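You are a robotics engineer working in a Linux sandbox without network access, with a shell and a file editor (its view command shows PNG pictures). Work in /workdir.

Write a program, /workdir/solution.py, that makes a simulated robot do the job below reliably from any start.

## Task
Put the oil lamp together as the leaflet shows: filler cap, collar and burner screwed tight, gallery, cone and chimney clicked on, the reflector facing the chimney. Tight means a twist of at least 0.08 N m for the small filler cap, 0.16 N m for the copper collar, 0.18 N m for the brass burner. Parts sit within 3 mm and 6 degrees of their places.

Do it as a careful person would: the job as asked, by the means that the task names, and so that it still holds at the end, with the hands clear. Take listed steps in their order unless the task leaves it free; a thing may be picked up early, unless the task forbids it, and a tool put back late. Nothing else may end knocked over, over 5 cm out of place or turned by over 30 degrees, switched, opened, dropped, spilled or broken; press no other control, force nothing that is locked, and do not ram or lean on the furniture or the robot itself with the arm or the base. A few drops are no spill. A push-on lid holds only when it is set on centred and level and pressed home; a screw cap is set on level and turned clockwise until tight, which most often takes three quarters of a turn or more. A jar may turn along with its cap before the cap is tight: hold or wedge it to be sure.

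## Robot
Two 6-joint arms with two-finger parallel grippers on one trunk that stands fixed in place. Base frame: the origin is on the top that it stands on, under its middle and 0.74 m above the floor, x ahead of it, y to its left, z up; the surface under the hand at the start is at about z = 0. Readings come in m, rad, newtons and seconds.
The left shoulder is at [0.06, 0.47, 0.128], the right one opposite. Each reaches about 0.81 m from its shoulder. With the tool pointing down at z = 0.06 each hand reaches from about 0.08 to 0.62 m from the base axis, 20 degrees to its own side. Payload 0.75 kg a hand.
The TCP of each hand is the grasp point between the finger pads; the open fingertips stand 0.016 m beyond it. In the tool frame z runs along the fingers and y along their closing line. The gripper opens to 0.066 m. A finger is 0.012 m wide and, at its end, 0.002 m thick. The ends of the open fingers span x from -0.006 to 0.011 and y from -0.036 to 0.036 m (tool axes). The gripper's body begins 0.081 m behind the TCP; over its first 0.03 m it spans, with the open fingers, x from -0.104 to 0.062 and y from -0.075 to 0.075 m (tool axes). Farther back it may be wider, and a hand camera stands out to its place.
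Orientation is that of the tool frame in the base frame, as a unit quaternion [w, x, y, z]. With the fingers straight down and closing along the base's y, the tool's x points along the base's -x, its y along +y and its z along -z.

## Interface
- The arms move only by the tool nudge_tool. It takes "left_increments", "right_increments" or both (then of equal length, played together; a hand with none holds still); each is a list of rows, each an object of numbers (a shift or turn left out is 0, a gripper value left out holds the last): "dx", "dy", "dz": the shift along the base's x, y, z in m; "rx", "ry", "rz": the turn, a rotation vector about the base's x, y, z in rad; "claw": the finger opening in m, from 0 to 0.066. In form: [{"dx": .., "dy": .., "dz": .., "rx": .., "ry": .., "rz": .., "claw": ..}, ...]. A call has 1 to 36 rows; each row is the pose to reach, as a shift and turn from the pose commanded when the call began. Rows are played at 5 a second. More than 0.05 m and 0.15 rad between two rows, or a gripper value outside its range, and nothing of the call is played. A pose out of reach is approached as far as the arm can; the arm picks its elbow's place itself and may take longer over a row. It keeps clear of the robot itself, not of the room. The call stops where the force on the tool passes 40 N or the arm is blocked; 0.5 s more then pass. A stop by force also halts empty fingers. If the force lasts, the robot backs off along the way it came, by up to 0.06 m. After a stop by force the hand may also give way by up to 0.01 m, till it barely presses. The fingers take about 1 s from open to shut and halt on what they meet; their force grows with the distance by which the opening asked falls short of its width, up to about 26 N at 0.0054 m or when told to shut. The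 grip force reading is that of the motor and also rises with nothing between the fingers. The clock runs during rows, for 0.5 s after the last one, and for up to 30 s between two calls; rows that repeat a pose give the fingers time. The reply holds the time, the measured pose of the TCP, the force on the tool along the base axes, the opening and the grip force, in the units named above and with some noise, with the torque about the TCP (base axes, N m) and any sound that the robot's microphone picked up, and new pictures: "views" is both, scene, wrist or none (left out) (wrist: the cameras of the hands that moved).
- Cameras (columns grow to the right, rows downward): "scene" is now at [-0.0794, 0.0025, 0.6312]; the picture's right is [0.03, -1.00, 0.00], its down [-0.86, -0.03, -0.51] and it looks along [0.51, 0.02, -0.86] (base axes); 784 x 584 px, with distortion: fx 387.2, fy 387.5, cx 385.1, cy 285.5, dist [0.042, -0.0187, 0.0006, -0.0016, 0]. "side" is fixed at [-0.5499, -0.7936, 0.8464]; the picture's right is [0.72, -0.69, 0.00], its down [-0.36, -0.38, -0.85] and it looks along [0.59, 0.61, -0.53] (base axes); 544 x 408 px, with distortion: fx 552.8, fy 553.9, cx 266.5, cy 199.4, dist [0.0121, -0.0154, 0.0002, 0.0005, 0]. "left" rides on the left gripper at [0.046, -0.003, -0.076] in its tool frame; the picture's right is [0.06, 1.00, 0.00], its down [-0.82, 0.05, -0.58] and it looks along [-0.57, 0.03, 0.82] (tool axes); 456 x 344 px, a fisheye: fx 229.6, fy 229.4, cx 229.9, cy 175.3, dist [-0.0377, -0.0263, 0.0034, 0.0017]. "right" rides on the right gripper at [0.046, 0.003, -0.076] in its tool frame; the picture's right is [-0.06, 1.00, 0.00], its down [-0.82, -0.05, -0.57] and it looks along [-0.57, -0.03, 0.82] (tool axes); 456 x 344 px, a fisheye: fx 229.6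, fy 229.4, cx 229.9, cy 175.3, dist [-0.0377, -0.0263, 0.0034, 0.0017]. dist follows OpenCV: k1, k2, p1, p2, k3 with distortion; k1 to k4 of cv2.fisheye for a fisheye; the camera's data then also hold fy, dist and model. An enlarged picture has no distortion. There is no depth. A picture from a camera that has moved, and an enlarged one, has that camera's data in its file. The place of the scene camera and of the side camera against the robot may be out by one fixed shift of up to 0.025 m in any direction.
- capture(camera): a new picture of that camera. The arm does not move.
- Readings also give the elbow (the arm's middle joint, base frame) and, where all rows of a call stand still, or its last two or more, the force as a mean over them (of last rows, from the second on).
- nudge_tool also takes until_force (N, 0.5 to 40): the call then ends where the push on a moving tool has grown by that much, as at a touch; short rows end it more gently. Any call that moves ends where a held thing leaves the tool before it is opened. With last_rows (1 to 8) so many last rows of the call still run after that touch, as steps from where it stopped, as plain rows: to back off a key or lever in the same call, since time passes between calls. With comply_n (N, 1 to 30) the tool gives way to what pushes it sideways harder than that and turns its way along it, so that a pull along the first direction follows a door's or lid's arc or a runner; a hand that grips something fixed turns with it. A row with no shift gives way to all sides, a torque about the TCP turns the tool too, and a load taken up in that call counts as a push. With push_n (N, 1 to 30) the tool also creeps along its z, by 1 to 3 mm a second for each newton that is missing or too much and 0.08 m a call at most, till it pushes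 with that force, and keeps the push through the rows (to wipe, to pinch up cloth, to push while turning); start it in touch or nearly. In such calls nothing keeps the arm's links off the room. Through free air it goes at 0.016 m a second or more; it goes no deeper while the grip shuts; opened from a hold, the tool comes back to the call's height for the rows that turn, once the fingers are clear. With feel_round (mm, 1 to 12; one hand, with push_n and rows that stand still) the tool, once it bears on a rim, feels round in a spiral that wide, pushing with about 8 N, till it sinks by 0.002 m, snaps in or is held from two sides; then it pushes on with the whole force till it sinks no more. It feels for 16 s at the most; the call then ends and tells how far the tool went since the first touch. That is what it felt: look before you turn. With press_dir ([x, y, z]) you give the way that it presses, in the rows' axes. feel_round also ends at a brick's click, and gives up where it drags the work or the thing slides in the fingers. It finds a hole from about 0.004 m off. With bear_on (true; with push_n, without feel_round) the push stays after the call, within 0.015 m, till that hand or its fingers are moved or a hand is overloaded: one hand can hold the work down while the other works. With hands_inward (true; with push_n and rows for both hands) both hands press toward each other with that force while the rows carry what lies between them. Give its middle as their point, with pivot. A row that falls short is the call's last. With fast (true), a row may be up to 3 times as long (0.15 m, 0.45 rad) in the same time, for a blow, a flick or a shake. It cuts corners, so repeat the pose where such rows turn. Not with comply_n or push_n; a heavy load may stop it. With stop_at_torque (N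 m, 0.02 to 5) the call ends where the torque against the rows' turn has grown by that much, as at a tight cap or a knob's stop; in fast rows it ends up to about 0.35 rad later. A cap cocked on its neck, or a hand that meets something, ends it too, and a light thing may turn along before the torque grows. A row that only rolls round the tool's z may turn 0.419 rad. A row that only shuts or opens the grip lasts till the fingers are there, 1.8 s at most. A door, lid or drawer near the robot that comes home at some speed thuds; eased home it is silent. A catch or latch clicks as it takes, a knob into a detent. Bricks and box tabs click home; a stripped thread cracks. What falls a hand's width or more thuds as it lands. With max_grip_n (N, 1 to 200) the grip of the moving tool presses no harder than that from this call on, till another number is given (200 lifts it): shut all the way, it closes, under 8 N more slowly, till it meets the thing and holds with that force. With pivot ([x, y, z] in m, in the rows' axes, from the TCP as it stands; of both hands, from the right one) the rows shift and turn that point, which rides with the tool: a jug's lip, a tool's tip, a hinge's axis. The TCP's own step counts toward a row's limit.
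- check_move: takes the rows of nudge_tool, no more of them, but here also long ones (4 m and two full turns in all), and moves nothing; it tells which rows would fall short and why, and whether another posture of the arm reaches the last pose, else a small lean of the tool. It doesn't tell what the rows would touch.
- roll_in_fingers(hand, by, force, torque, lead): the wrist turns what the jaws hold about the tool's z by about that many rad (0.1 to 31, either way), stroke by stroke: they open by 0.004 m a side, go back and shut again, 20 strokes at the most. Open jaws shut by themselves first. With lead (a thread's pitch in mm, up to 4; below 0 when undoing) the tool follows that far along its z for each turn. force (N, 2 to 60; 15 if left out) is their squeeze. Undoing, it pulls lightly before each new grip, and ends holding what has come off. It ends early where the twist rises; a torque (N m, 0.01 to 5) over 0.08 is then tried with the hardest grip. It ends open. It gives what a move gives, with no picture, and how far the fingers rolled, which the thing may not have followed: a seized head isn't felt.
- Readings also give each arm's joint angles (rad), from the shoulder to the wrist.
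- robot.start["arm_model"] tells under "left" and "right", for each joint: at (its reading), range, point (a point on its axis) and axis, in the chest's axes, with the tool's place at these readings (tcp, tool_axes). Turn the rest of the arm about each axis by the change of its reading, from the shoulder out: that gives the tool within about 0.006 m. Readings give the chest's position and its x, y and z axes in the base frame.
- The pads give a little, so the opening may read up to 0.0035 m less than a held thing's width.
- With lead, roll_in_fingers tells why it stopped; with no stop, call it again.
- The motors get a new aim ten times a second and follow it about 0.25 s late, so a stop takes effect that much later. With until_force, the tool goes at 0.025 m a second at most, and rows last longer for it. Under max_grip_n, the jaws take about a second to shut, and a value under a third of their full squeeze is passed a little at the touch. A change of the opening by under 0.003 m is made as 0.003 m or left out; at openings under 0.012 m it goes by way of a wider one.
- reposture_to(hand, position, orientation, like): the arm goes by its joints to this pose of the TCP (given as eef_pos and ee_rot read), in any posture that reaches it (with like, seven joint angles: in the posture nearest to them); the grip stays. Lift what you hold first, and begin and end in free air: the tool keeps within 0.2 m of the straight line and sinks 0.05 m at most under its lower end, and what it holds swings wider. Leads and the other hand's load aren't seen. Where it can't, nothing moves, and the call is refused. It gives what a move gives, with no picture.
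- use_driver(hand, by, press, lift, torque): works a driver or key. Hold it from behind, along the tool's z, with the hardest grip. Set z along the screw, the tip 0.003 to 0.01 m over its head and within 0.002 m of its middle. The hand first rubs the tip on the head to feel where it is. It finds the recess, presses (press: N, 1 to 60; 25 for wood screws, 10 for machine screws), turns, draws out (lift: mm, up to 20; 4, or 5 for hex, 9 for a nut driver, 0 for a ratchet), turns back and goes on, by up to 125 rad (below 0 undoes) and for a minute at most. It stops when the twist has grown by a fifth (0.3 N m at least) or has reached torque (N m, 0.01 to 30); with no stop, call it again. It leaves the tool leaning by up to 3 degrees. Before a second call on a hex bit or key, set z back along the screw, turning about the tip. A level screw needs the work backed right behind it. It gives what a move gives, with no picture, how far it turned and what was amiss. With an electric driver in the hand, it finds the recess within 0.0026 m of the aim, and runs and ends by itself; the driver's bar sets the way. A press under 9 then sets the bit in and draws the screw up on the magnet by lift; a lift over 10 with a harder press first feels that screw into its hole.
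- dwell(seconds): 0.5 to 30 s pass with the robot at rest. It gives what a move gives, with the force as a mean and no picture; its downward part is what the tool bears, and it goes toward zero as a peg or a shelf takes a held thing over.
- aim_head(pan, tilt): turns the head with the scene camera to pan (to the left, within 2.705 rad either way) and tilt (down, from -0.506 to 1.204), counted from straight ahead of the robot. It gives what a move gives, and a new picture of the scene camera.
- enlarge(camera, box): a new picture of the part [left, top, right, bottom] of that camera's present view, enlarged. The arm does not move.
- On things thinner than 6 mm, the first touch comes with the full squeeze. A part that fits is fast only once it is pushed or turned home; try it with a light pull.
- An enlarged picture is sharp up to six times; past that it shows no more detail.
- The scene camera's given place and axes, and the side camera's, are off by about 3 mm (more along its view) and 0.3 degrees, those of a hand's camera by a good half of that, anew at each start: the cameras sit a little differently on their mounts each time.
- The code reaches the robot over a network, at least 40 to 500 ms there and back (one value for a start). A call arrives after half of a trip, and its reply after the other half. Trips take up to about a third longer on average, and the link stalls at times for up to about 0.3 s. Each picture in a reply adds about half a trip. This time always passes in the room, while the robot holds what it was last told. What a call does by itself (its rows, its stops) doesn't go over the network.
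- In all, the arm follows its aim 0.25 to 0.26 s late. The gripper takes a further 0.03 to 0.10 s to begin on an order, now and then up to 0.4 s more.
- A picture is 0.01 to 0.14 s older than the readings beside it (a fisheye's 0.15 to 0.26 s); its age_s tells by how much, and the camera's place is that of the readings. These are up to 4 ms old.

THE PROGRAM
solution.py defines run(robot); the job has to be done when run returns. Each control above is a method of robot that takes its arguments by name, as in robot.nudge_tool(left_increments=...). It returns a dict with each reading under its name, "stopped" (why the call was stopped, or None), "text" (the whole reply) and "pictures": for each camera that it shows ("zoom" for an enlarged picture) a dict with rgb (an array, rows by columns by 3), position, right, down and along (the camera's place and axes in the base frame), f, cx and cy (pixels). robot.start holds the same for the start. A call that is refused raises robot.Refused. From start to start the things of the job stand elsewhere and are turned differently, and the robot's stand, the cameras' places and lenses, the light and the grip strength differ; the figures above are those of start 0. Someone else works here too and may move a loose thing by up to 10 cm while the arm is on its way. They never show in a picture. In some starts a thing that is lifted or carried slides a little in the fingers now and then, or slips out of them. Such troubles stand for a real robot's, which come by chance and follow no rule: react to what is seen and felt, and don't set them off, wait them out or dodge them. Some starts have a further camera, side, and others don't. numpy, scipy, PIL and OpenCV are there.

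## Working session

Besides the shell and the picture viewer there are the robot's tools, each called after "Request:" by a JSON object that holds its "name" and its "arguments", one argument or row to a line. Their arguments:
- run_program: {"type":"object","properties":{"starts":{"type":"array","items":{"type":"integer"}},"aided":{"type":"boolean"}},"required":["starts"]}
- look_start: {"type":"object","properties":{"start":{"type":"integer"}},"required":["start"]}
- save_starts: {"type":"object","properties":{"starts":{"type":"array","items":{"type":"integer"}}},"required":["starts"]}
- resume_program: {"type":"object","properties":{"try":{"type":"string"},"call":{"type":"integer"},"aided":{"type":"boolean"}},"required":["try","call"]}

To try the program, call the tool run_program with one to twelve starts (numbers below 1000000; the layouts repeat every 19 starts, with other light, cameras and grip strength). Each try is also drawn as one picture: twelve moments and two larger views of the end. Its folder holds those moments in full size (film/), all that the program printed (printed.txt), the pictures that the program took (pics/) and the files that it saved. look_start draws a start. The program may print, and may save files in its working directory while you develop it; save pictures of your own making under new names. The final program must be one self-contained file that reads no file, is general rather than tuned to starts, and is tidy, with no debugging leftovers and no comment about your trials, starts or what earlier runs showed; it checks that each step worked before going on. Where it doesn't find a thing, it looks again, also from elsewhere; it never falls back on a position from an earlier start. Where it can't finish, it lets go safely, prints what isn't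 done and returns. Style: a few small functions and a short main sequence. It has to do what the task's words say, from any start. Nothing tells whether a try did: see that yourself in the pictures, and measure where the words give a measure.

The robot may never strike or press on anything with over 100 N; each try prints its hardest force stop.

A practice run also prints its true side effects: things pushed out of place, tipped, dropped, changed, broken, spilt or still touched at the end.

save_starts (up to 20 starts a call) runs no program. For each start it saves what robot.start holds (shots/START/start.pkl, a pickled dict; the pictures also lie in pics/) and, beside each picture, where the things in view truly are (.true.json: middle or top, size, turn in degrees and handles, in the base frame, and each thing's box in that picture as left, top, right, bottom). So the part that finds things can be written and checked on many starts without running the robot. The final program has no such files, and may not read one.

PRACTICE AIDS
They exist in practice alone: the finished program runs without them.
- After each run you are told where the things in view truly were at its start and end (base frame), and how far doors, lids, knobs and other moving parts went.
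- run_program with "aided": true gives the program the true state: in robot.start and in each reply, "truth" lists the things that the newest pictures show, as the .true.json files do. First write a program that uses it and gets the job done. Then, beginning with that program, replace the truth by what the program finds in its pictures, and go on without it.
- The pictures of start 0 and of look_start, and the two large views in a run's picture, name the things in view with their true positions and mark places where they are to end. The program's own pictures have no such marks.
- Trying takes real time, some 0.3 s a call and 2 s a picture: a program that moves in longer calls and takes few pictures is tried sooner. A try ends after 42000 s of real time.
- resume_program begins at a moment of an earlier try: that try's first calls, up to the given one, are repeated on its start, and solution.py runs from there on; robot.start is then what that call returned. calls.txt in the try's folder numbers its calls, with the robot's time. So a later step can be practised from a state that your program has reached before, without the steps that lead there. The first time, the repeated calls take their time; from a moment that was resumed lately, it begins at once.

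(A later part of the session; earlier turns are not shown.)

```bash
cd /workdir; cat src/50_room.py src/60_survey.py src/65_calib.py
```

```text
# ---------------------------------------------------------------- moving among the things

SAFE = 0.015


def facing_down(x, y, z, yaw):
    return standing(x, y, yaw, z) @ turn(y=np.pi)


class Room:
    """Where everything is believed to be, and ways through it for the arms."""

    def __init__(self, robot):
        self.robot = robot
        self.arms = [Arm(robot, "left"), Arm(robot, "right")]
        self.places = {}                 # frames of the things that stand or lie on their own
        self.mounted = {}                # frames, in the fount's, of the parts that are on the lamp
        self.lamp = MODELS["fount"]
        self.in_holder = set(IN_HOLDER)
        self.random = np.random.default_rng(0)

    def model(self, name):
        return self.lamp if name == "fount" else MODELS[name]

    def other(self, arm):
        return self.arms[arm is self.arms[0]]

    def things(self, *without):
        return [(self.model(name), frame) for name, frame in self.places.items() if name not in without]

    def robot_parts(self, arms):
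        parts = [(MAST, np.eye(4))] + [(PLINTH, pose(shoulder(side) * [1, 1, 0])) for side in (1, -1)]
        for arm in arms:
            parts += zip((UPPER_LINK, FORE_LINK, WHOLE_HAND), links(arm.side, arm.q))
        return parts

    def clearance(self, arm, postures, without=(), opening=None, load=None, table=True):
        """The least gap, up to 0.04 m, round the arm and its load in each posture."""
        frames = np.array([links(arm.side, q) for q in postures])
        opening = arm.opening if opening is None else opening
        hand = [PALM.skin, finger(opening, 1), finger(opening, -1)]
        if load or arm.load:
            name, held = load or arm.load
            hand.append(apply(held, self.model(name).skin))
        spine = np.linspace([0, 0, 0], [0, 0, FOREARM], 11)
        hand, fore, upper = (np.einsum("kij,nj->kni", frames[:, link, :3, :3], points) + frames[:, link, None, :3, 3]
                             for link, points in ((2, np.concatenate(hand)), (1, spine), (0, spine[5:])))
        gaps = [np.full(len(frames), 0.04), fore[..., 2].min(1) - 0.045]
        gaps.append(hand[..., 2].min(1) if table else hand[:, :len(PALM.skin), 2].min(1))
        other = self.other(arm)
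        carried = [(self.model(other.load[0]), other.tool @ other.load[1])] if other.load else []
        limbs = np.concatenate([fore, upper], 1)
        for model, frame in self.things(*without) + self.robot_parts([other]) + carried:
            gaps.append(model.distance(apply(inv(frame), hand)).min(1))
            if model is not PLINTH:
                gaps.append(model.distance(apply(inv(frame), limbs), 0.09).min(1) - 0.045)
        own = np.einsum("kji,knj->kni", frames[:, 0, :3, :3], hand - frames[:, 0, None, :3, 3])
        return np.min(gaps + [UPPER_LINK.distance(own).min(1)], 0)

    def way_is_free(self, arm, start, end, margins):
        """Whether the straight way between two postures keeps clear; margins are those of its two ends."""
        travel = np.abs(end - start) @ [0.55, 0.55, 0.45, 0.2, 0.22, 0.12]
        shares = np.linspace(0, 1, int(travel / 0.02) + 3)
        needed = np.minimum(SAFE, np.minimum(margins[0] + 0.06 * travel * shares, margins[1] + 0.06 * travel * (1 - shares)))
        postures = start + shares[:, None] * (end - start)
        return all((self.clearance(arm, postures[some]) >= needed[some]).all() for some in (slice(2, None, 5), slice(1, -1)))

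    def route(self, arm, goal):
        """Postures by way of which the arm gets to the goal posture."""
        ends = [arm.q, goal]
        margins = np.minimum(self.clearance(arm, ends) - 0.003, SAFE)
        if self.way_is_free(arm, *ends, margins):
            return [goal]
        nodes = list(ends)
        for q, rise in product(ends, (0.04, 0.09, 0.16, 0.24)):
            nodes.append(inverse(arm.side, shift(z=rise) @ forward(arm.side, q)))
        for _ in range(4):
            for share in self.random.uniform(0, 1, 14):
                q = ends[0] + share * (ends[1] - ends[0]) + self.random.normal(0, [0.25, 0.25, 0.25, 0.1, 0.2, 0.1])
                q[1] -= self.random.uniform(0, 0.6)
                nodes.append(np.clip(q, JOINT_LOW + [0.2, 0.8, 0.3, 0.2, 2.2, 0.1], JOINT_HIGH - 0.15))
            nodes = ends + [q for q in nodes[2:] if q is not None and self.clearance(arm, [q])[0] > SAFE]
            way = self.shortest_way(arm, nodes, np.r_[margins, [SAFE] * (len(nodes) - 2)])
            if way:
                return way
        raise Trouble(f"there is no free way for the {arm.name} arm")

    def shortest_way(self, arm, nodes, margins):
        tools = np.array([forward(arm.side, q)[:3, 3] for q in nodes])
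        lengths, checked = cdist(tools, tools) + 0.1 * cdist(nodes, nodes) + 0.03, set()
        for _ in range(60):
            before = dijkstra(lengths, indices=0, return_predecessors=True)[1]
            if before[1] < 0:
                return None
            chain = [1]
            while chain[0]:
                chain.insert(0, before[chain[0]])
            for a, b in zip(chain, chain[1:]):
                if (a, b) not in checked and not self.way_is_free(arm, nodes[a], nodes[b], margins[[a, b]]):
                    lengths[a, b] = lengths[b, a] = 0
                    break
                checked.add((a, b))
            else:
                return [nodes[k] for k in chain[1:]]
        return None

    def move(self, arm, tool, claw=None):
        arm.travel(self.route(arm, arm.joints_for(tool)), claw=claw)

    def park(self, *arms):
        """Take the hands out of the work and out of the head camera's view."""
        for arm in arms or self.arms:
            home = facing_down(0.26, 0.52 * arm.side, 0.29, 0.25 * arm.side)
            if size(change(arm.tool, home)) > 0.08:
                self.move(arm, home)
                arm.restate()


# ---------------------------------------------------------------- finding the things

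def disc(radius):
    return [(radius * np.cos(a), radius * np.sin(a)) for a in np.linspace(0, 2 * np.pi, 24)]


def rectangle(xs, ys):
    return [(xs[0], ys[0]), (xs[1], ys[0]), (xs[1], ys[1]), (xs[0], ys[1])]


CHIMNEY_LYING = shift(z=0.0325) @ turn(y=100 * DEG) @ shift(z=-0.075)
# colour, outline from above (mm), the height of that outline, and the turns worth trying
LOOKS = {
    "fount": ("red", disc(70), 0.03, [0]),
    "leaflet": ("any", rectangle((-214, 214), (0, 40)), 0.0, range(-150, -29, 3)),
    "holder": ("warm", rectangle((-80, 80), (-38, 38)), 0.008, range(0, 180, 5)),
    "chimney": ("pale", [(-86, -24), (0, -39), (86, -24), (86, 24), (0, 39), (-86, 24)], 0.033, range(0, 180, 6)),
    "gallery": ("warm", disc(30), 0.006, [0]),
    "burner": ("warm", disc(24), 0.014, [0]),
    "collar": ("warm", disc(21), 0.01, [0]),
    "cone": ("pale", disc(16), 0.015, [0]),
    "cap": ("warm", disc(14), 0.01, [0]),
}
BOTH_WAYS = [range(-8, 9, 4), range(172, 189, 4)]
TURNS = {"fount": [range(0, 360, 6)], "burner": [range(0, 360, 8)], "holder": BOTH_WAYS, "chimney": BOTH_WAYS}
ON_TABLE = np.array([0.01, 0.01, 0.0004, 0.003, 0.003, 0.2])
MAP_CELL = 2.5 * MM
MAP = np.stack(np.meshgrid(np.arange(-0.2, 0.85, MAP_CELL), np.arange(-0.7, 0.7, MAP_CELL)), -1)
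IN_REACH = np.hypot(MAP[..., 0] - 0.06, np.abs(MAP[..., 1]) - 0.47) < 0.63
AHEAD = (np.abs(MAP[..., 0] - 0.5) < 0.2) & (np.abs(MAP[..., 1]) < 0.3)


def warmth(picture):
    colour = np.log(picture.image + 8)
    return colour[..., 0] - colour[..., 2], colour[..., 0] - colour[..., 1]


def colour_masks(picture):
    """Where the picture is redder than the table, by kinds of colour."""
    over_blue, over_green = warmth(picture)
    values = over_blue[(picture.free > 0) & (picture.image.mean(2) > 45)]
    table = np.median(values[values < np.percentile(values, 5) + 0.18])
    lift = over_blue - table
    red = (lift > 0.6) & (over_green > 0.75 * over_blue)
    masks = {"any": lift > 0.11, "red": red, "warm": (lift > 0.42) & ~red, "pale": (lift > 0.09) & (lift < 0.42)}
    return {kind: (mask & (picture.free > 0)).astype(np.float32) for kind, mask in masks.items()}


def silhouette(picture, model, frame):
    mask = np.zeros(picture.free.shape, np.uint8)
    for inner, shape in model.pieces:
        rings = picture.project(apply(frame @ inner, shape.skin()))
        slices = [rings[k:k + 24] for k in range(0, len(rings) - 12, 12)] if isinstance(shape, Lathe) else [rings]
        for points in slices:
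            cv2.fillConvexPoly(mask, cv2.convexHull(np.clip(points, -3e3, 3e3).round().astype(np.int32)), 1)
    return mask


def likely_places(picture, name, unknown=1, count=3):
    """Frames on the table at which the picture looks most like this thing, the best first."""
    colour, outline, height, turns = LOOKS[name]
    masks = colour_masks(picture)
    spots = picture.project(np.dstack([MAP, np.full(MAP.shape[:2], height)])).astype(np.float32)
    own, clutter = (cv2.remap(masks[kind] * unknown, spots, None, cv2.INTER_LINEAR) for kind in (colour, "any"))
    scores = []
    half = int(np.linalg.norm(outline, axis=1).max() * MM / MAP_CELL) + 7
    for degrees in turns:
        inside = np.zeros((2 * half + 1,) * 2, np.float32)
        corners = np.array(outline) @ turn(z=degrees * DEG)[:2, :2].T * MM / MAP_CELL + half
        cv2.fillPoly(inside, [corners.round().astype(np.int32)], 1)
        around = cv2.dilate(inside, cv2.getStructuringElement(cv2.MORPH_ELLIPSE, (11, 11))) - inside
        scores.append(cv2.filter2D(own, -1, inside / inside.sum()) - cv2.filter2D(clutter, -1, around / around.sum()))
    best, which, found = np.max(scores, 0) * (AHEAD if name == "leaflet" else IN_REACH), np.argmax(scores, 0), []
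    while len(found) < count and best.max() > 0.25:
        cell = np.unravel_index(best.argmax(), best.shape)
        found.append(standing(*MAP[cell], turns[which[cell]] * DEG))
        best[np.linalg.norm(MAP - MAP[cell], axis=2) < (0.07 if name == "fount" else 0.03)] = 0
    return found


def colour_agrees(picture, name, frame):
    """Whether the model covers its own colour; copper is redder than brass."""
    inside = (silhouette(picture, MODELS[name], frame) & picture.free) > 0
    if not inside.any():
        return False
    over_blue, over_green = (np.median(channel[inside]) for channel in warmth(picture))
    coppery = over_green > 0.45 * over_blue
    return (colour_masks(picture)[LOOKS[name][0]][inside].mean() > 0.4
            and (name not in ("cap", "collar", "burner", "gallery") or coppery == (name == "collar")))


class Eyes:
    """The cameras. Pass an arm for that hand's camera, or None for the head's."""

    def __init__(self, room):
        self.room, self.robot = room, room.robot
        self.head = self.robot.start["pictures"]["scene"]
        self.head_frame = camera_frame(self.head)

    def develop(self, arm, data, error=np.eye(4)):
        """The picture, with the robot blanked out. error moves the camera, and its own hand along with it."""
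        if arm:
            other = self.room.other(arm)
            bodies = [apply(tool, finger(opening, way)) for way in (1, -1)
                      for tool, opening in [(error @ arm.tool, arm.opening)] + [(other.tool, other.opening)] * bool(other.load)]
            return Picture(data, error @ arm.tool @ arm.mount, bodies)
        parts = self.room.robot_parts([]) + [part for arm in self.room.arms for part in
                                             zip((UPPER_LINK, FORE_LINK, PALM), links(arm.side, arm.q))]
        bodies = [apply(frame @ inner, shape.skin()) for model, frame in parts for inner, shape in model.pieces]
        bodies += [apply(arm.tool, finger(arm.opening, way)) for arm in self.room.arms for way in (1, -1)]
        return Picture(data, self.head_frame, bodies)

    def overview(self, arm=None):
        camera = arm.name if arm else "scene"
        return self.develop(arm, self.robot.capture(camera=camera)["pictures"][camera])

    def close_up(self, arm, point, radius):
        """An enlarged picture of the ball round this point."""
        lens, frame = (arm.lens, arm.tool @ arm.mount) if arm else (self.head, self.head_frame)
        rim = project(lens, frame, point + radius * np.concatenate([frame[:3, :3].T, -frame[:3, :3].T]))
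        whole = np.array(lens["rgb"].shape[1::-1])
        aspect = np.ones(2) if arm else whole / whole[1]
        half = np.minimum(max(np.ptp(rim, axis=0).max() / 2, 40 if arm else 49) * aspect, whole / 2)
        middle = np.clip((rim.min(0) + rim.max(0)) / 2, half, whole - half)
        box = np.r_[middle - half, middle + half].round().astype(int).tolist()
        return self.develop(arm, self.robot.enlarge(camera=arm.name if arm else "scene", box=box)["pictures"]["zoom"])

    def examine(self, arm, name, spot, doubt=ON_TABLE):
        """Look closely at a likely place. Returns the fit of the thing and the picture, or None."""
        model, carried = self.room.model(name), self.room.in_holder if name == "holder" else ()
        for part in carried:
            model = model.joined(MODELS[part], IN_HOLDER[part])
        others = self.room.things(name, "leaflet", *carried)
        rest = CHIMNEY_LYING if name == "chimney" else np.eye(4)
        picture = self.close_up(arm, apply(spot @ rest, model.ball[0]), model.ball[1] + 0.02)
        fits = []
        for turns in TURNS.get(name, [[0]]):
            guesses = [spot @ turn(z=degrees * DEG) @ rest for degrees in turns]
            guess = max((picture.slide(model, frame, 0.018, others) for frame in guesses), key=lambda tried: tried[1])[0]
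            fits.append(Fit(model, [picture], guess, doubt, others))
        fit = max(fits, key=lambda each: each.match)
        note(name, fit.match, fits[0].match, fits[-1].match, colour_agrees(picture, name, fit.frame), fit.frame[:3, 3])
        return (fit, picture) if fit.match > (0.42 if name in ("holder", "chimney") else 0.55) and colour_agrees(picture, name, fit.frame) else None

    def search(self, names, arm=None):
        """Find these things in one camera's view and note their places. Returns those that it does not show."""
        room, picture = self.room, self.overview(arm)
        for name in names:
            room.places.pop(name, None)
        for name in (name for name in LOOKS if name in names):
            known = sum((silhouette(picture, *thing) for thing in room.things("reflector")), 0 * picture.free)
            for spot in likely_places(picture, name, cv2.dilate(known, np.ones((5, 5))) == 0):
                if name == "leaflet":
                    room.places[name] = spot
                elif seen := self.examine(arm, name, spot):
                    room.places[name] = seen[0].frame
                if name in room.places:
                    break
            if name == "holder" and name in room.places:
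                room.places.update({part: room.places[name] @ IN_HOLDER[part] for part in room.in_holder})
        return [name for name in names if name not in room.places]


# ---------------------------------------------------------------- calibration

OFFSET_DOUBT = np.array([1.3, 0.6, 0.7, 1.6, 2.5, 3.5]) * DEG
MOUNT_DOUBT = np.r_[[2 * MM] * 3, [0.25 * DEG] * 3]
HEAD_DOUBT = np.r_[[0.015] * 3, [0.3 * DEG] * 3]
FREE = np.r_[[0.03] * 3, [0.1] * 3]


def viewpoint(arm, target, azimuth, tilt, roll, distance, aside=13 * DEG):
    """The tool pose from which the hand's camera sees the target, clear of the fingers."""
    axes = (turn(z=azimuth) @ turn(y=np.pi - tilt) @ turn(z=roll))[:3, :3]
    return pose(target - axes @ (arm.mount[:3, 3] + distance * np.array([-np.sin(aside), 0, np.cos(aside)])), axes)


def varied_views(room, arm, count):
    """Postures, as unlike one another as may be, that look at the fount."""
    target, postures = apply(room.places["fount"], [0, 0, 0.04]), []
    outward = np.arctan2(*(target - shoulder(arm.side))[1::-1])
    for azimuth, tilt, roll, distance in room.random.uniform([-1.9, 0, -2.6, 0.19], [1.9, 0.9, 2.6, 0.3], (500, 4)):
        q = inverse(arm.side, viewpoint(arm, target, outward + azimuth, tilt, roll, distance), margin=0.15)
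        if q is not None and forward(arm.side, q)[2, 3] > 0.13 and abs(q[3]) < 1.1 and len(postures) < 70:
            postures.append(q)
    postures = np.array(postures).reshape(-1, 6)
    postures = postures[room.clearance(arm, postures) > 0.039] if len(postures) else postures
    if len(postures) < count:
        raise Trouble(f"the {arm.name} hand cannot look at the fount")
    spread = cdist(*[postures * [3, 2, 2, 1.3, 1.3, 0.5]] * 2)
    chosen = [np.argmin(np.abs(postures[:, 3]) + np.abs(postures[:, 5]))]
    while len(chosen) < count:
        chosen.append(spread[chosen].min(0).argmax())
    return postures[chosen[:1] + sorted(chosen[1:], key=lambda k: postures[k, 5])]


class Calibration:
    """Finds the joint offsets and the cameras' true mounts that make all views of the fount agree."""

    def __init__(self, room, eyes):
        self.room, self.eyes, self.sightings = room, eyes, []
        self.mounts, self.head = {arm: arm.mount for arm in room.arms}, eyes.head_frame
        fount = room.places["fount"]
        self.values = np.r_[np.zeros(30), fount[:2, 3], heading(fount)]

    def add(self, arm, fit, picture):
        noise = np.diag(np.r_[[0.5 * MM] * 3, [0.15 * DEG] * 3] ** 2) if arm else 0
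        weight = np.linalg.cholesky(np.linalg.inv(np.linalg.inv(fit.information + np.diag(FREE ** -2)) + noise)).T
        self.sightings.append((arm, arm and arm.read, inv(picture.frame) @ fit.frame, weight))
        self.values = least_squares(self.misses, self.values, x_scale=0.01, loss="soft_l1", f_scale=2.0).x
        for each in self.room.arms:
            each.offsets, each.mount = self.of_arm(self.values, each)
        self.eyes.head_frame = changed(self.head, self.values[24:30])
        self.room.places["fount"] = standing(*self.values[30:])

    def of_arm(self, values, arm):
        own = values[:12] if arm.side > 0 else values[12:24]
        return own[:6], changed(self.mounts[arm], own[6:])

    def misses(self, values):
        misses = [values[:30] / np.r_[OFFSET_DOUBT, MOUNT_DOUBT, OFFSET_DOUBT, MOUNT_DOUBT, HEAD_DOUBT]]
        for arm, read, seen, weight in self.sightings:
            if arm:
                offsets, mount = self.of_arm(values, arm)
                camera = forward(arm.side, read + offsets) @ mount
            else:
                camera = changed(self.head, values[24:30])
            misses.append(weight @ change(camera @ seen, standing(*values[30:])))
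        return np.concatenate(misses)


def sight_fount(room, eyes, arm, first):
    """Fit the fount in the hand's picture; at first it may be far from where it is expected."""
    guess, model = room.places["fount"], room.lamp
    picture = eyes.close_up(arm, apply(guess, [0, 0, 0.035]), 0.125 if first else 0.095)
    start = picture.slide(model, guess, 0.06 if first else 0.025)[0]
    fit = Fit(model, [picture], guess, FREE, room.things("fount", "leaflet"), picture.slide(model, start, 0.01)[0])
    for angle in (0, 0.1, -0.1, 0.2, -0.2):
        if fit.match < 0.85:
            other = Fit(model, [picture], guess, FREE, room.things("fount", "leaflet"),
                        standing(*fit.frame[:2, 3], heading(guess) + angle, fit.frame[2, 3]))
            fit = max(fit, other, key=lambda each: each.match)
    note("fount view", fit.match, change(fit.frame, guess) * [1e3, 1e3, 1e3, 57, 57, 57])
    return (fit, picture) if fit.match > 0.75 else None


def calibrate(room, eyes):
    room.park()
    picture = eyes.overview()
    spots = likely_places(picture, "fount")
    seen = next(filter(None, (eyes.examine(None, "fount", spot, np.r_[FREE[:3], ON_TABLE[3:]]) for spot in spots)), None)
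    if not seen:
        raise Trouble("the fount is not to be seen")
    room.places["fount"] = seen[0].frame
    calibration = Calibration(room, eyes)
    calibration.add(None, *seen)
    eyes.search(["leaflet", "holder"])
    for arm in room.arms:
        views = 0
        for q in varied_views(room, arm, 7):
            arm.travel(room.route(arm, q))
            if seen := sight_fount(room, eyes, arm, views == 0):
                calibration.add(arm, *seen)
                views += 1
        room.park(arm)
        if views < 5:
            raise Trouble(f"the {arm.name} hand's camera does not find the fount")
    note("misses", calibration.misses(calibration.values)[30:].reshape(-1, 6).std(1), calibration.values[:30] * 1e3)
```

```bash
cd /workdir; cat src/70_plan.py src/80_work.py
```

```text
# ---------------------------------------------------------------- planning grasps

@dataclass
class Part:
    """How a part is held and put on. Heights (mm) are those of its bottom on the lamp."""
    top: float                   # where it is just clear of the lamp
    gate: float                  # where it enters its narrow place
    rest: float                  # where it comes to rest before it is screwed or clicked on
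    seat: float                  # where it ends
    width: float                 # of the place where it is held
    grasp: float                 # the TCP's height over its bottom
    over: np.ndarray = field(default_factory=lambda: np.eye(4))
    slants: tuple = (0, -12, 12, -24, 24)    # degrees between the fingers and its axis that are worth trying
    twist: float = 0.0           # N m that make it tight
    push: tuple = ()             # the opening and the fingertips' height for pressing it till it clicks

    def at(self, height):
        return self.over @ shift(z=height * MM)


PARTS = {
    "fount": Part(0, 0, 0, 0, 30, 72.5),
    "cap": Part(64, 64, 57, 52, 25, 22, FILLER, twist=0.08),
    "collar": Part(66, 66, 60, 55, 40, 19, twist=0.16),
    "wick": Part(81, 29, 14, 14, 13, 88, slants=(-35, -25, 0, 25, 35)),
    "burner": Part(115, 100, 74, 69.5, 43.6, 22, twist=0.18),
    "gallery": Part(115, 102.5, 94, 92.5, 59.2, 18, push=(30, 2.5)),
    "cone": Part(115, 102.5, 96.5, 95, 32, 22, push=(16, 30.4)),
    "chimney": Part(126, 105.5, 96.5, 95, 40, 134, slants=(-95, -80, -65, -52, 0, 52, 65, 80, 95), push=(50, 103)),
    "reflector": Part(45.6, 45.6, 6, 6, 15.8, 70, shift(y=0.07265), slants=(42, 55, 70)),
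}
SLANTED = ("wick", "chimney", "reflector")
HOVER = 0.025


def spare_opening(name):
    return min(PARTS[name].width * MM + 0.022, OPEN)


def reflector_grasps():
    """By the edges of its stem from behind, or by the rim of its dish, along the slope there."""
    stem = [shift(z=PARTS["reflector"].grasp * MM) @ turn(z=way * np.pi / 2) @ turn(y=np.pi + way * slant * DEG) @ shift(z=-0.005)
            for way in (1, -1) for slant in PARTS["reflector"].slants]
    rim = [shift(y=-0.009, z=0.1345) @ turn(z=spin) @ turn(y=np.pi + slant * DEG) @ shift(z=-0.047) @ turn(x=-0.256 * np.cos(spin))
           for spin in (0, np.pi) for slant in (-75, -60, -45, -30, 30, 45, 60, 75)]
    return [tool for tool in stem if MODELS["reflector"].distance(apply(tool, PALM.skin)).min() > 0.01] + rim


def grasps(name, frame):
    """Tool frames, in the part's own, that hold it."""
    if name == "reflector":
        return reflector_grasps()
    part, spins = PARTS[name], np.arange(0, 360, 15) * DEG
    if name == "burner":
        spins = spins[np.abs(np.cos(spins)) > 0.7]
    elif lean(frame) > 0.6:
        spins = np.arctan2(frame[2, 1], frame[2, 0]) + np.array([0, 15, -15, 180, 195, 165]) * DEG
    return [shift(z=part.grasp * MM) @ turn(z=spin) @ turn(y=np.pi + slant * DEG) for spin in spins for slant in part.slants]


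def comfort(arm, tools):
    """The postures of these tool poses and how far they keep from awkward ones, or None if one is out of reach."""
    postures = [inverse(arm.side, tool) for tool in tools]
    if any(q is None for q in postures) or np.abs(np.diff(postures, axis=0)).max(initial=0) > 1:
        return None
    q = np.array(postures)
    return q, -(np.maximum(0.7 - q[:, 2], 0) + np.maximum(q[:, 2] - 2.3, 0) + np.maximum(0.8 - q[:, 4], 0)
                + 0.15 * q[:, 3] ** 2 + 0.02 * q[:, 5] ** 2).max()


def rate(room, arm, tools, name, without):
    """How well the open hand can take these poses: the more the better, and None for not at all."""
    rated = comfort(arm, tools)
    if rated is None:
        return None
    gap = room.clearance(arm, rated[0], (name, *without), spare_opening(name), table=False).min()
    return rated[1] + 60 * min(gap, 0.025) if gap > 0.005 else None


def lift_for(room, name):
    return 0.06 if name in room.in_holder else 0.05


def ways_to_pick(room, name):
    """(rating, arm, grasp) for each way in which the part can be taken, the best first."""
    frame, ways = room.places[name], []
    for arm, grasp in product(room.arms, grasps(name, frame)):
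        tool = frame @ grasp
        rating = rate(room, arm, [tool @ BACK_OFF, tool, shift(z=lift_for(room, name)) @ tool], name, ())
        if rating is not None:
            ways.append((rating - (name not in SLANTED) * 2 * lean(grasp @ turn(y=np.pi)), arm, grasp))
    return sorted(ways, key=lambda way: -way[0])


def way_to_put(room, arm, name, grasp):
    """The best turn of the part about its axis for putting it on the lamp with this grasp, and its rating."""
    part, lamp, ways = PARTS[name], room.places["fount"], []
    for spin in (0,) if name == "reflector" else np.arange(0, 360, 20) * DEG:
        tools = [lamp @ part.at(height) @ turn(z=spin) @ grasp for height in (part.top + HOVER / MM, part.seat)]
        rating = rate(room, arm, tools + [tools[1] @ BACK_OFF], name, () if name in SLANTED else ("fount",))
        if rating is not None:
            ways.append((rating, spin))
    return max(ways, default=None)


def plan(room, name):
    """The arm, grasp and turn on the lamp that suit the part best, or None."""
    best, puts = (-np.inf, None), {}
    for rating, arm, grasp in ways_to_pick(room, name):
        kind = (arm, *grasp[2, :3].round(2))
        if rating > best[0] and kind not in puts:
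            puts[kind] = put = way_to_put(room, arm, name, grasp)
            if put and min(rating, put[0]) > best[0]:
                best = min(rating, put[0]), (arm, grasp, put[1])
    return best[1]


def lookout(room, arm, target):
    """A posture from which this hand's camera sees, from the side, what the other hand does at the target."""
    worker, found = room.other(arm), []
    outward = np.arctan2(*(target - shoulder(arm.side))[1::-1])
    for azimuth, tilt, roll, distance, aside in room.random.uniform([-1.5, 0.3, -3, 0.27, 0.2], [1.5, 1.5, 3, 0.42, 0.8], (900, 5)):
        tool = viewpoint(arm, target, outward + azimuth, tilt, roll, distance, aside)
        sight = (apply(tool, arm.mount[:3, 3]) - target) / distance
        rated = 0.2 < sight[2] < 0.6 and comfort(arm, [tool])
        if rated:
            found.append((rated[1] + min(abs(sight @ worker.tool[:3, 1]), 0.6) - sight[2] - 2 * distance, rated[0][0], sight * distance))
    screens = room.things("fount") + room.robot_parts([]) + [(PALM, worker.tool)]
    for _, q, sight in sorted(found, key=lambda each: -each[0])[:60]:
        ray = target + np.linspace(0, 0.85, 30)[:, None] * sight
        if room.clearance(arm, [q])[0] > 0.035 and all(model.distance(apply(inv(frame), ray)).min() > 0.025 for model, frame in screens):
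            return q
    raise Trouble(f"the {arm.name} hand has no place to watch from")


def work_place(room):
    """Where the fount may be slid to so that both hands reach it, with room round it and its bracket to the front left."""
    here, places = room.places["fount"], []
    swing = wrap(heading(here) + 50 * DEG)
    swing -= np.clip(swing, -30 * DEG, 30 * DEG)
    rim = np.array([(x * MM, y * MM, z) for x, y in disc(70) + [(-13, 79), (13, 79)] for z in (0.005, 0.03)])
    tall = [thing for name in ("leaflet", "reflector") if name in room.places for thing in [(room.model(name), room.places[name])]]
    for x, y in [here[:2, 3], *product(np.arange(0.15, 0.37, 0.01), np.arange(-0.1, 0.1, 0.01))]:
        reach = np.hypot(x - 0.06, abs(y) + 0.47)
        way = [standing(*(here[:2, 3] + k * ([x, y] - here[:2, 3])), heading(here) - k * swing) for k in np.linspace(0.1, 1, 10)]
        if reach < 0.57:
            points = np.array([apply(frame, rim) for frame in way])
            gaps = np.min([model.distance(apply(inv(frame), points)).min(1) for model, frame in room.things("fount") + room.robot_parts([])], 0)
            mast = [[x, y, z] for z in (0.1, 0.16, 0.22)]
            air = min(model.distance(apply(inv(frame), mast), 0.2).min() for model, frame in tall)
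            cost = (size([x, y] - here[:2, 3]) + 10 * max(reach - 0.53, 0) + 8 * max(0.035 - gaps[-1], 0) + 6 * max(0.15 - air, 0))
            places.append((cost + 10 * (gaps.min() < 0.008), way[-1]))
    return min(places, key=lambda place: place[0])


# ---------------------------------------------------------------- handling

SEEN_FROM_HAND = np.array([0.01, 0.01, 0.003, 0.012, 0.012, 0.08])
LAMP_FROM_HAND = np.array([0.005, 0.005, 0.004, 0.012, 0.012, 0.05])
IN_FINGERS = np.array([0.003, 0.003, 0.003, 0.08, 0.08, 0.08])


def locate(room, eyes, arm, name, reach=0.015):
    """Where a thing stands, as this hand's camera sees it."""
    model, guess = room.model(name), room.places[name]
    others = room.things(name, "leaflet")
    picture = eyes.close_up(arm, apply(guess, model.ball[0]), model.ball[1] + reach)
    turned = [guess @ turn(z=degrees * DEG) for degrees in (range(-180, 180, 8) if name == "burner" else [0])]
    start = max((picture.slide(model, frame, reach, others) for frame in turned), key=lambda tried: tried[1])[0]
    guess = pose(guess[:3, 3], start[:3, :3])
    fit = Fit(model, [picture], guess, SEEN_FROM_HAND * (3 if name in SLANTED else 1), others, start)
    note("locate", name, fit.match, change(fit.frame, guess) * [1e3, 1e3, 1e3, 57, 57, 57])
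    keep("locate", [picture], [(model, fit.frame)], others)
    if fit.match < 0.45:
        raise Trouble(f"the {name} is not where it was")
    return fit.frame


def take(room, eyes, arm, name, grasp):
    """Come down on a thing, looking again on the way, and shut the fingers on it."""
    room.move(arm, room.places[name] @ grasp @ BACK_OFF, claw=spare_opening(name))
    for back, reach in ((0.03, 0.015), (0.018, 0.006)):
        room.places[name] = locate(room, eyes, arm, name, reach)
        tool = room.places[name] @ grasp
        arm.settle(tool @ shift(z=-back), (0, 0, TIP), tool[:3, 2], 1.2 * MM)
    arm.advance(tool, tool[:3, 2], 0.005)
    short = apply(inv(arm.tool), tool[:3, 3])[2]
    if short > 0.008:
        raise Trouble(f"the fingers do not get round the {name}")
    if short > 0.002:
        arm.advance(tool @ shift(z=short), tool[:3, 2])
    note("at grasp", change(tool, arm.tool)[:3] * 1000)
    arm.grip(0)
    note("grip", name, arm.opening)
    if not -4.5 < arm.opening / MM - PARTS[name].width < 2 and not (name == "reflector" and grasp[2, 3] > 0.1):
        raise Trouble(f"the fingers did not shut on the {name}")
    arm.load = name, inv(arm.tool) @ room.places.pop(name)


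def let_go(room, arm):
    """Open the fingers and draw them back. What they held stands upright."""
    arm.press(3)
    name, held = arm.load
    frame = arm.tool @ held
    arm.grip(min(arm.opening + 0.016, OPEN))
    room.places[name], arm.load = standing(*frame[:2, 3], heading(frame), frame[2, 3]), None
    arm.back_off()


def place_fount(room, eyes):
    cost, goal = work_place(room)
    here = room.places["fount"]
    note("work place", cost, goal[:2, 3], heading(goal) / DEG, here[:2, 3], heading(here) / DEG)
    if size(change(goal, here)) < 0.005:
        return
    for _, arm, grasp in ways_to_pick(room, "fount"):
        way = [changed(here, change(goal, here) * k) @ grasp for k in np.linspace(0, 1, 8)]
        if rate(room, arm, way + [way[-1] @ BACK_OFF], "fount", ()) is not None:
            take(room, eyes, arm, "fount", grasp)
            arm.glide(changed(shift(z=0.012) @ arm.tool, change(goal, here) * [1, 1, 0, 0, 0, 1]), 0.006)
            show(arm, "slid")
            arm.glide(goal @ shift(z=-0.002) @ grasp, 0.006)
            show(arm, "down")
            let_go(room, arm)
            room.park(arm)
            return
    raise Trouble("no hand can slide the fount")


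def watch(room, eyes, arm):
    """Measure, with both hands' cameras, the held part against the lamp. Returns the lamp's frame."""
    name, held = arm.load
    model, part, lamp = MODELS[name], arm.tool @ held, room.places["fount"]
    pictures = []
    for viewer in (arm, room.other(arm)):
        spots = np.array([apply(part, [0, 0, 0]), apply(part, [0, 0, 2 * model.ball[0][2]]), apply(lamp, [0, 0, 0.04])])
        picture = eyes.close_up(viewer, (spots.min(0) + spots.max(0)) / 2, max(0.07, np.ptp(spots[:, 2]) / 2 + 0.02))
        others = [(model, part)] + room.things("fount", "leaflet")
        start = picture.slide(room.lamp, lamp, 0.012, others, level=viewer is arm)[0]
        fit = Fit(room.lamp, [picture], lamp, LAMP_FROM_HAND, others, start)
        note("  lamp", viewer.name, fit.match, change(fit.frame, lamp) * [1e3, 1e3, 1e3, 57, 57, 57])
        if fit.match < 0.5:
            raise Trouble("the lamp is not where it was")
        lamp = fit.frame if viewer is arm else lamp
        pictures.append(eyes.develop(viewer, picture.data, lamp @ inv(fit.frame)))
    fit = Fit(model, pictures, part, IN_FINGERS, [(room.lamp, lamp)])
    note("  part", fit.match, "moved", change(fit.frame, part) * [1e3, 1e3, 1e3, 57, 57, 57], "on lamp",
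         change(inv(lamp @ PARTS[name].over) @ fit.frame, np.eye(4))[:3] * 1e3, lean(inv(lamp) @ fit.frame) / DEG)
    keep("watch", pictures, [(model, fit.frame), (room.lamp, lamp)], [])
    if fit.match < 0.4:
        raise Trouble(f"the {name} is not in the fingers as it was")
    arm.load = name, inv(arm.tool) @ fit.frame
    room.places["fount"] = lamp


def on_lamp(room, arm):
    """The held part's frame, counted from the lamp's foot under its place."""
    name, held = arm.load
    return inv(room.places["fount"] @ PARTS[name].over) @ arm.tool @ held


def holding_at(room, arm, height):
    """The tool pose that holds its load upright at this height over its place."""
    name, held = arm.load
    spin = 0 if name == "reflector" else heading(on_lamp(room, arm))
    return room.places["fount"] @ PARTS[name].at(height) @ turn(z=spin) @ inv(held)


def height_on_lamp(room, arm):
    return on_lamp(room, arm)[2, 3] / MM


def line_up(room, eyes, arm, height):
    arm.settle(holding_at(room, arm, height), arm.load[1][:3, 3], within=0.6 * MM)
    watch(room, eyes, arm)


def lower(room, arm, height):
    """Lower the part in short steps, till it is at this height or something stops it."""
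    start = height_on_lamp(room, arm)
    for goal in np.linspace(start, height, int(abs(start - height) / 13) + 2)[1:]:
        arm.advance(holding_at(room, arm, goal))
        note("   lower", goal, on_lamp(room, arm)[:3, 3] * 1000, arm.force)
        if height_on_lamp(room, arm) > goal + 6:
            return


def insert(room, eyes, arm):
    """Line the part up over the lamp and again just over its narrow place, and lower it till it rests."""
    name = arm.load[0]
    part = PARTS[name]
    for _ in range(6):
        if not part.gate - 3 < height_on_lamp(room, arm) < part.gate + 3:
            line_up(room, eyes, arm, part.top + 9)
            lower(room, arm, part.gate + 9)
        if height_on_lamp(room, arm) < part.gate + 15:
            line_up(room, eyes, arm, part.gate + 3)
            lower(room, arm, part.rest - 3)
            watch(room, eyes, arm)
        if height_on_lamp(room, arm) < min(part.rest + 4, part.gate - 2.5):
            return
    raise Trouble(f"the {name} does not go in")


def grasp_for_stroke(room, arm, name):
    """The upright grasp that leaves the wrist the longest clockwise turn."""
    frame = room.places[name]
    upright = [(grasp, inverse(arm.side, frame @ grasp)) for grasp in grasps(name, frame) if grasp[2, 2] < -0.999]
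    return max(((grasp, q) for grasp, q in upright if q is not None), key=lambda way: arm.side * way[1][5])[0]


def screw_tight(room, eyes, arm, name):
    """Run the part down its thread, then twist it slowly, bearing on it so that the fount stays put."""
    last_turns = []
    for _ in range(12):
        take(room, eyes, arm, name, grasp_for_stroke(room, arm, name))
        if last_turns:
            arm.press(last_turns.pop(0))
            show(arm, "pressed")
            tight = not arm.twist(0.7, 0.03, stop_at_torque=1.5 * PARTS[name].twist + 0.03)
        else:
            arm.press(4)
            tight = False
            if not arm.twist(arm.wrist_room(1), 0.14, stop_at_torque=0.06):
                last_turns = [8, 14, 20]
        show(arm, "twisted")
        let_go(room, arm)
        arm.restate()
        tr(room.robot, name, "fount")
        if tight:
            left_at = room.places[name]
            room.places[name] = locate(room, eyes, arm, name, 0.006)
            if wrap(heading(room.places[name]) - heading(left_at)) < 8 * DEG:
                return
            last_turns = []
    raise Trouble(f"the {name} does not get tight")


def push_home(room, eyes, arm, name):
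    """Set the fingertips on the part and press harder and harder till it clicks."""
    opening, height = PARTS[name].push
    lamp = room.places["fount"]
    tools = [lamp @ shift(z=(PARTS[name].rest + height) * MM + TIP) @ turn(z=spin) @ turn(y=np.pi) for spin in np.arange(0, 360, 20) * DEG]
    rated = [(rate(room, arm, [tool, tool @ BACK_OFF], name, ("fount",)), k) for k, tool in enumerate(tools)]
    tool = tools[max(each for each in rated if each[0] is not None)[1]]
    room.move(arm, tool @ shift(z=-0.03 - (2 * MODELS[name].ball[0][2] - height * MM)), claw=opening * MM)
    grasp = inv(room.places[name]) @ tool
    for back in (0.025, 0.013):
        seen = locate(room, eyes, arm, name, 0.008)
        tool = pose(apply(seen, [0, 0, height * MM + TIP]), tool[:3, :3])
        arm.settle(tool @ shift(z=-back), (0, 0, TIP))
    arm.advance(tool @ shift(z=0.003)); show(arm, "touch")
    for newtons in (10, 15, 20, 24, 28, 31, 33, 33):
        if not arm.clicked:
            arm.press(newtons); show(arm, newtons)
    arm.press(3)
    arm.back_off()
    if not arm.clicked:
        raise Trouble(f"the {name} does not click")


def bring(room, eyes, name):
    """Take a part and hold it over the lamp, with the other hand watching."""
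    planned = plan(room, name)
    if not planned:
        raise Trouble(f"no hand can take the {name}")
    arm, grasp, spin = planned
    part = PARTS[name]
    take(room, eyes, arm, name, grasp)
    arm.lift(lift_for(room, name))
    room.in_holder.discard(name)
    room.move(arm, room.places["fount"] @ part.at(part.top + HOVER / MM) @ turn(z=spin) @ grasp)
    watcher = room.other(arm)
    watcher.travel(room.route(watcher, lookout(room, watcher, apply(room.places["fount"], part.at(part.gate)[:3, 3]))), claw=OPEN)
    watch(room, eyes, arm)
    return arm


def confirm(room, eyes, name):
    """See, with the hands away, that the part sits in its place; from then on it counts as part of the lamp."""
    part, model = PARTS[name], MODELS[name]
    room.park()
    frame = room.places.pop(name)
    if eyes.search(["fount"]):
        raise Trouble("the lamp is not to be seen")
    lamp = room.places["fount"]
    guess = lamp @ part.at(part.seat) @ turn(z=heading(inv(lamp) @ frame))
    picture = eyes.close_up(None, apply(guess, model.ball[0]), model.ball[1] + 0.02)
    fit = Fit(model, [picture], guess, np.array([0.0004, 0.0004, 0.005, 0.01, 0.01, 0.2]), [(room.lamp, lamp)])
    note("confirm", name, fit.match, change(fit.frame, guess) * [1e3, 1e3, 1e3, 57, 57, 57])
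    keep("confirm", [picture], [(model, fit.frame), (room.lamp, lamp)], [])
    room.mounted[name] = part.at(part.seat) @ turn(z=heading(inv(lamp) @ fit.frame))
    room.lamp = room.lamp.joined(model, room.mounted[name])
```

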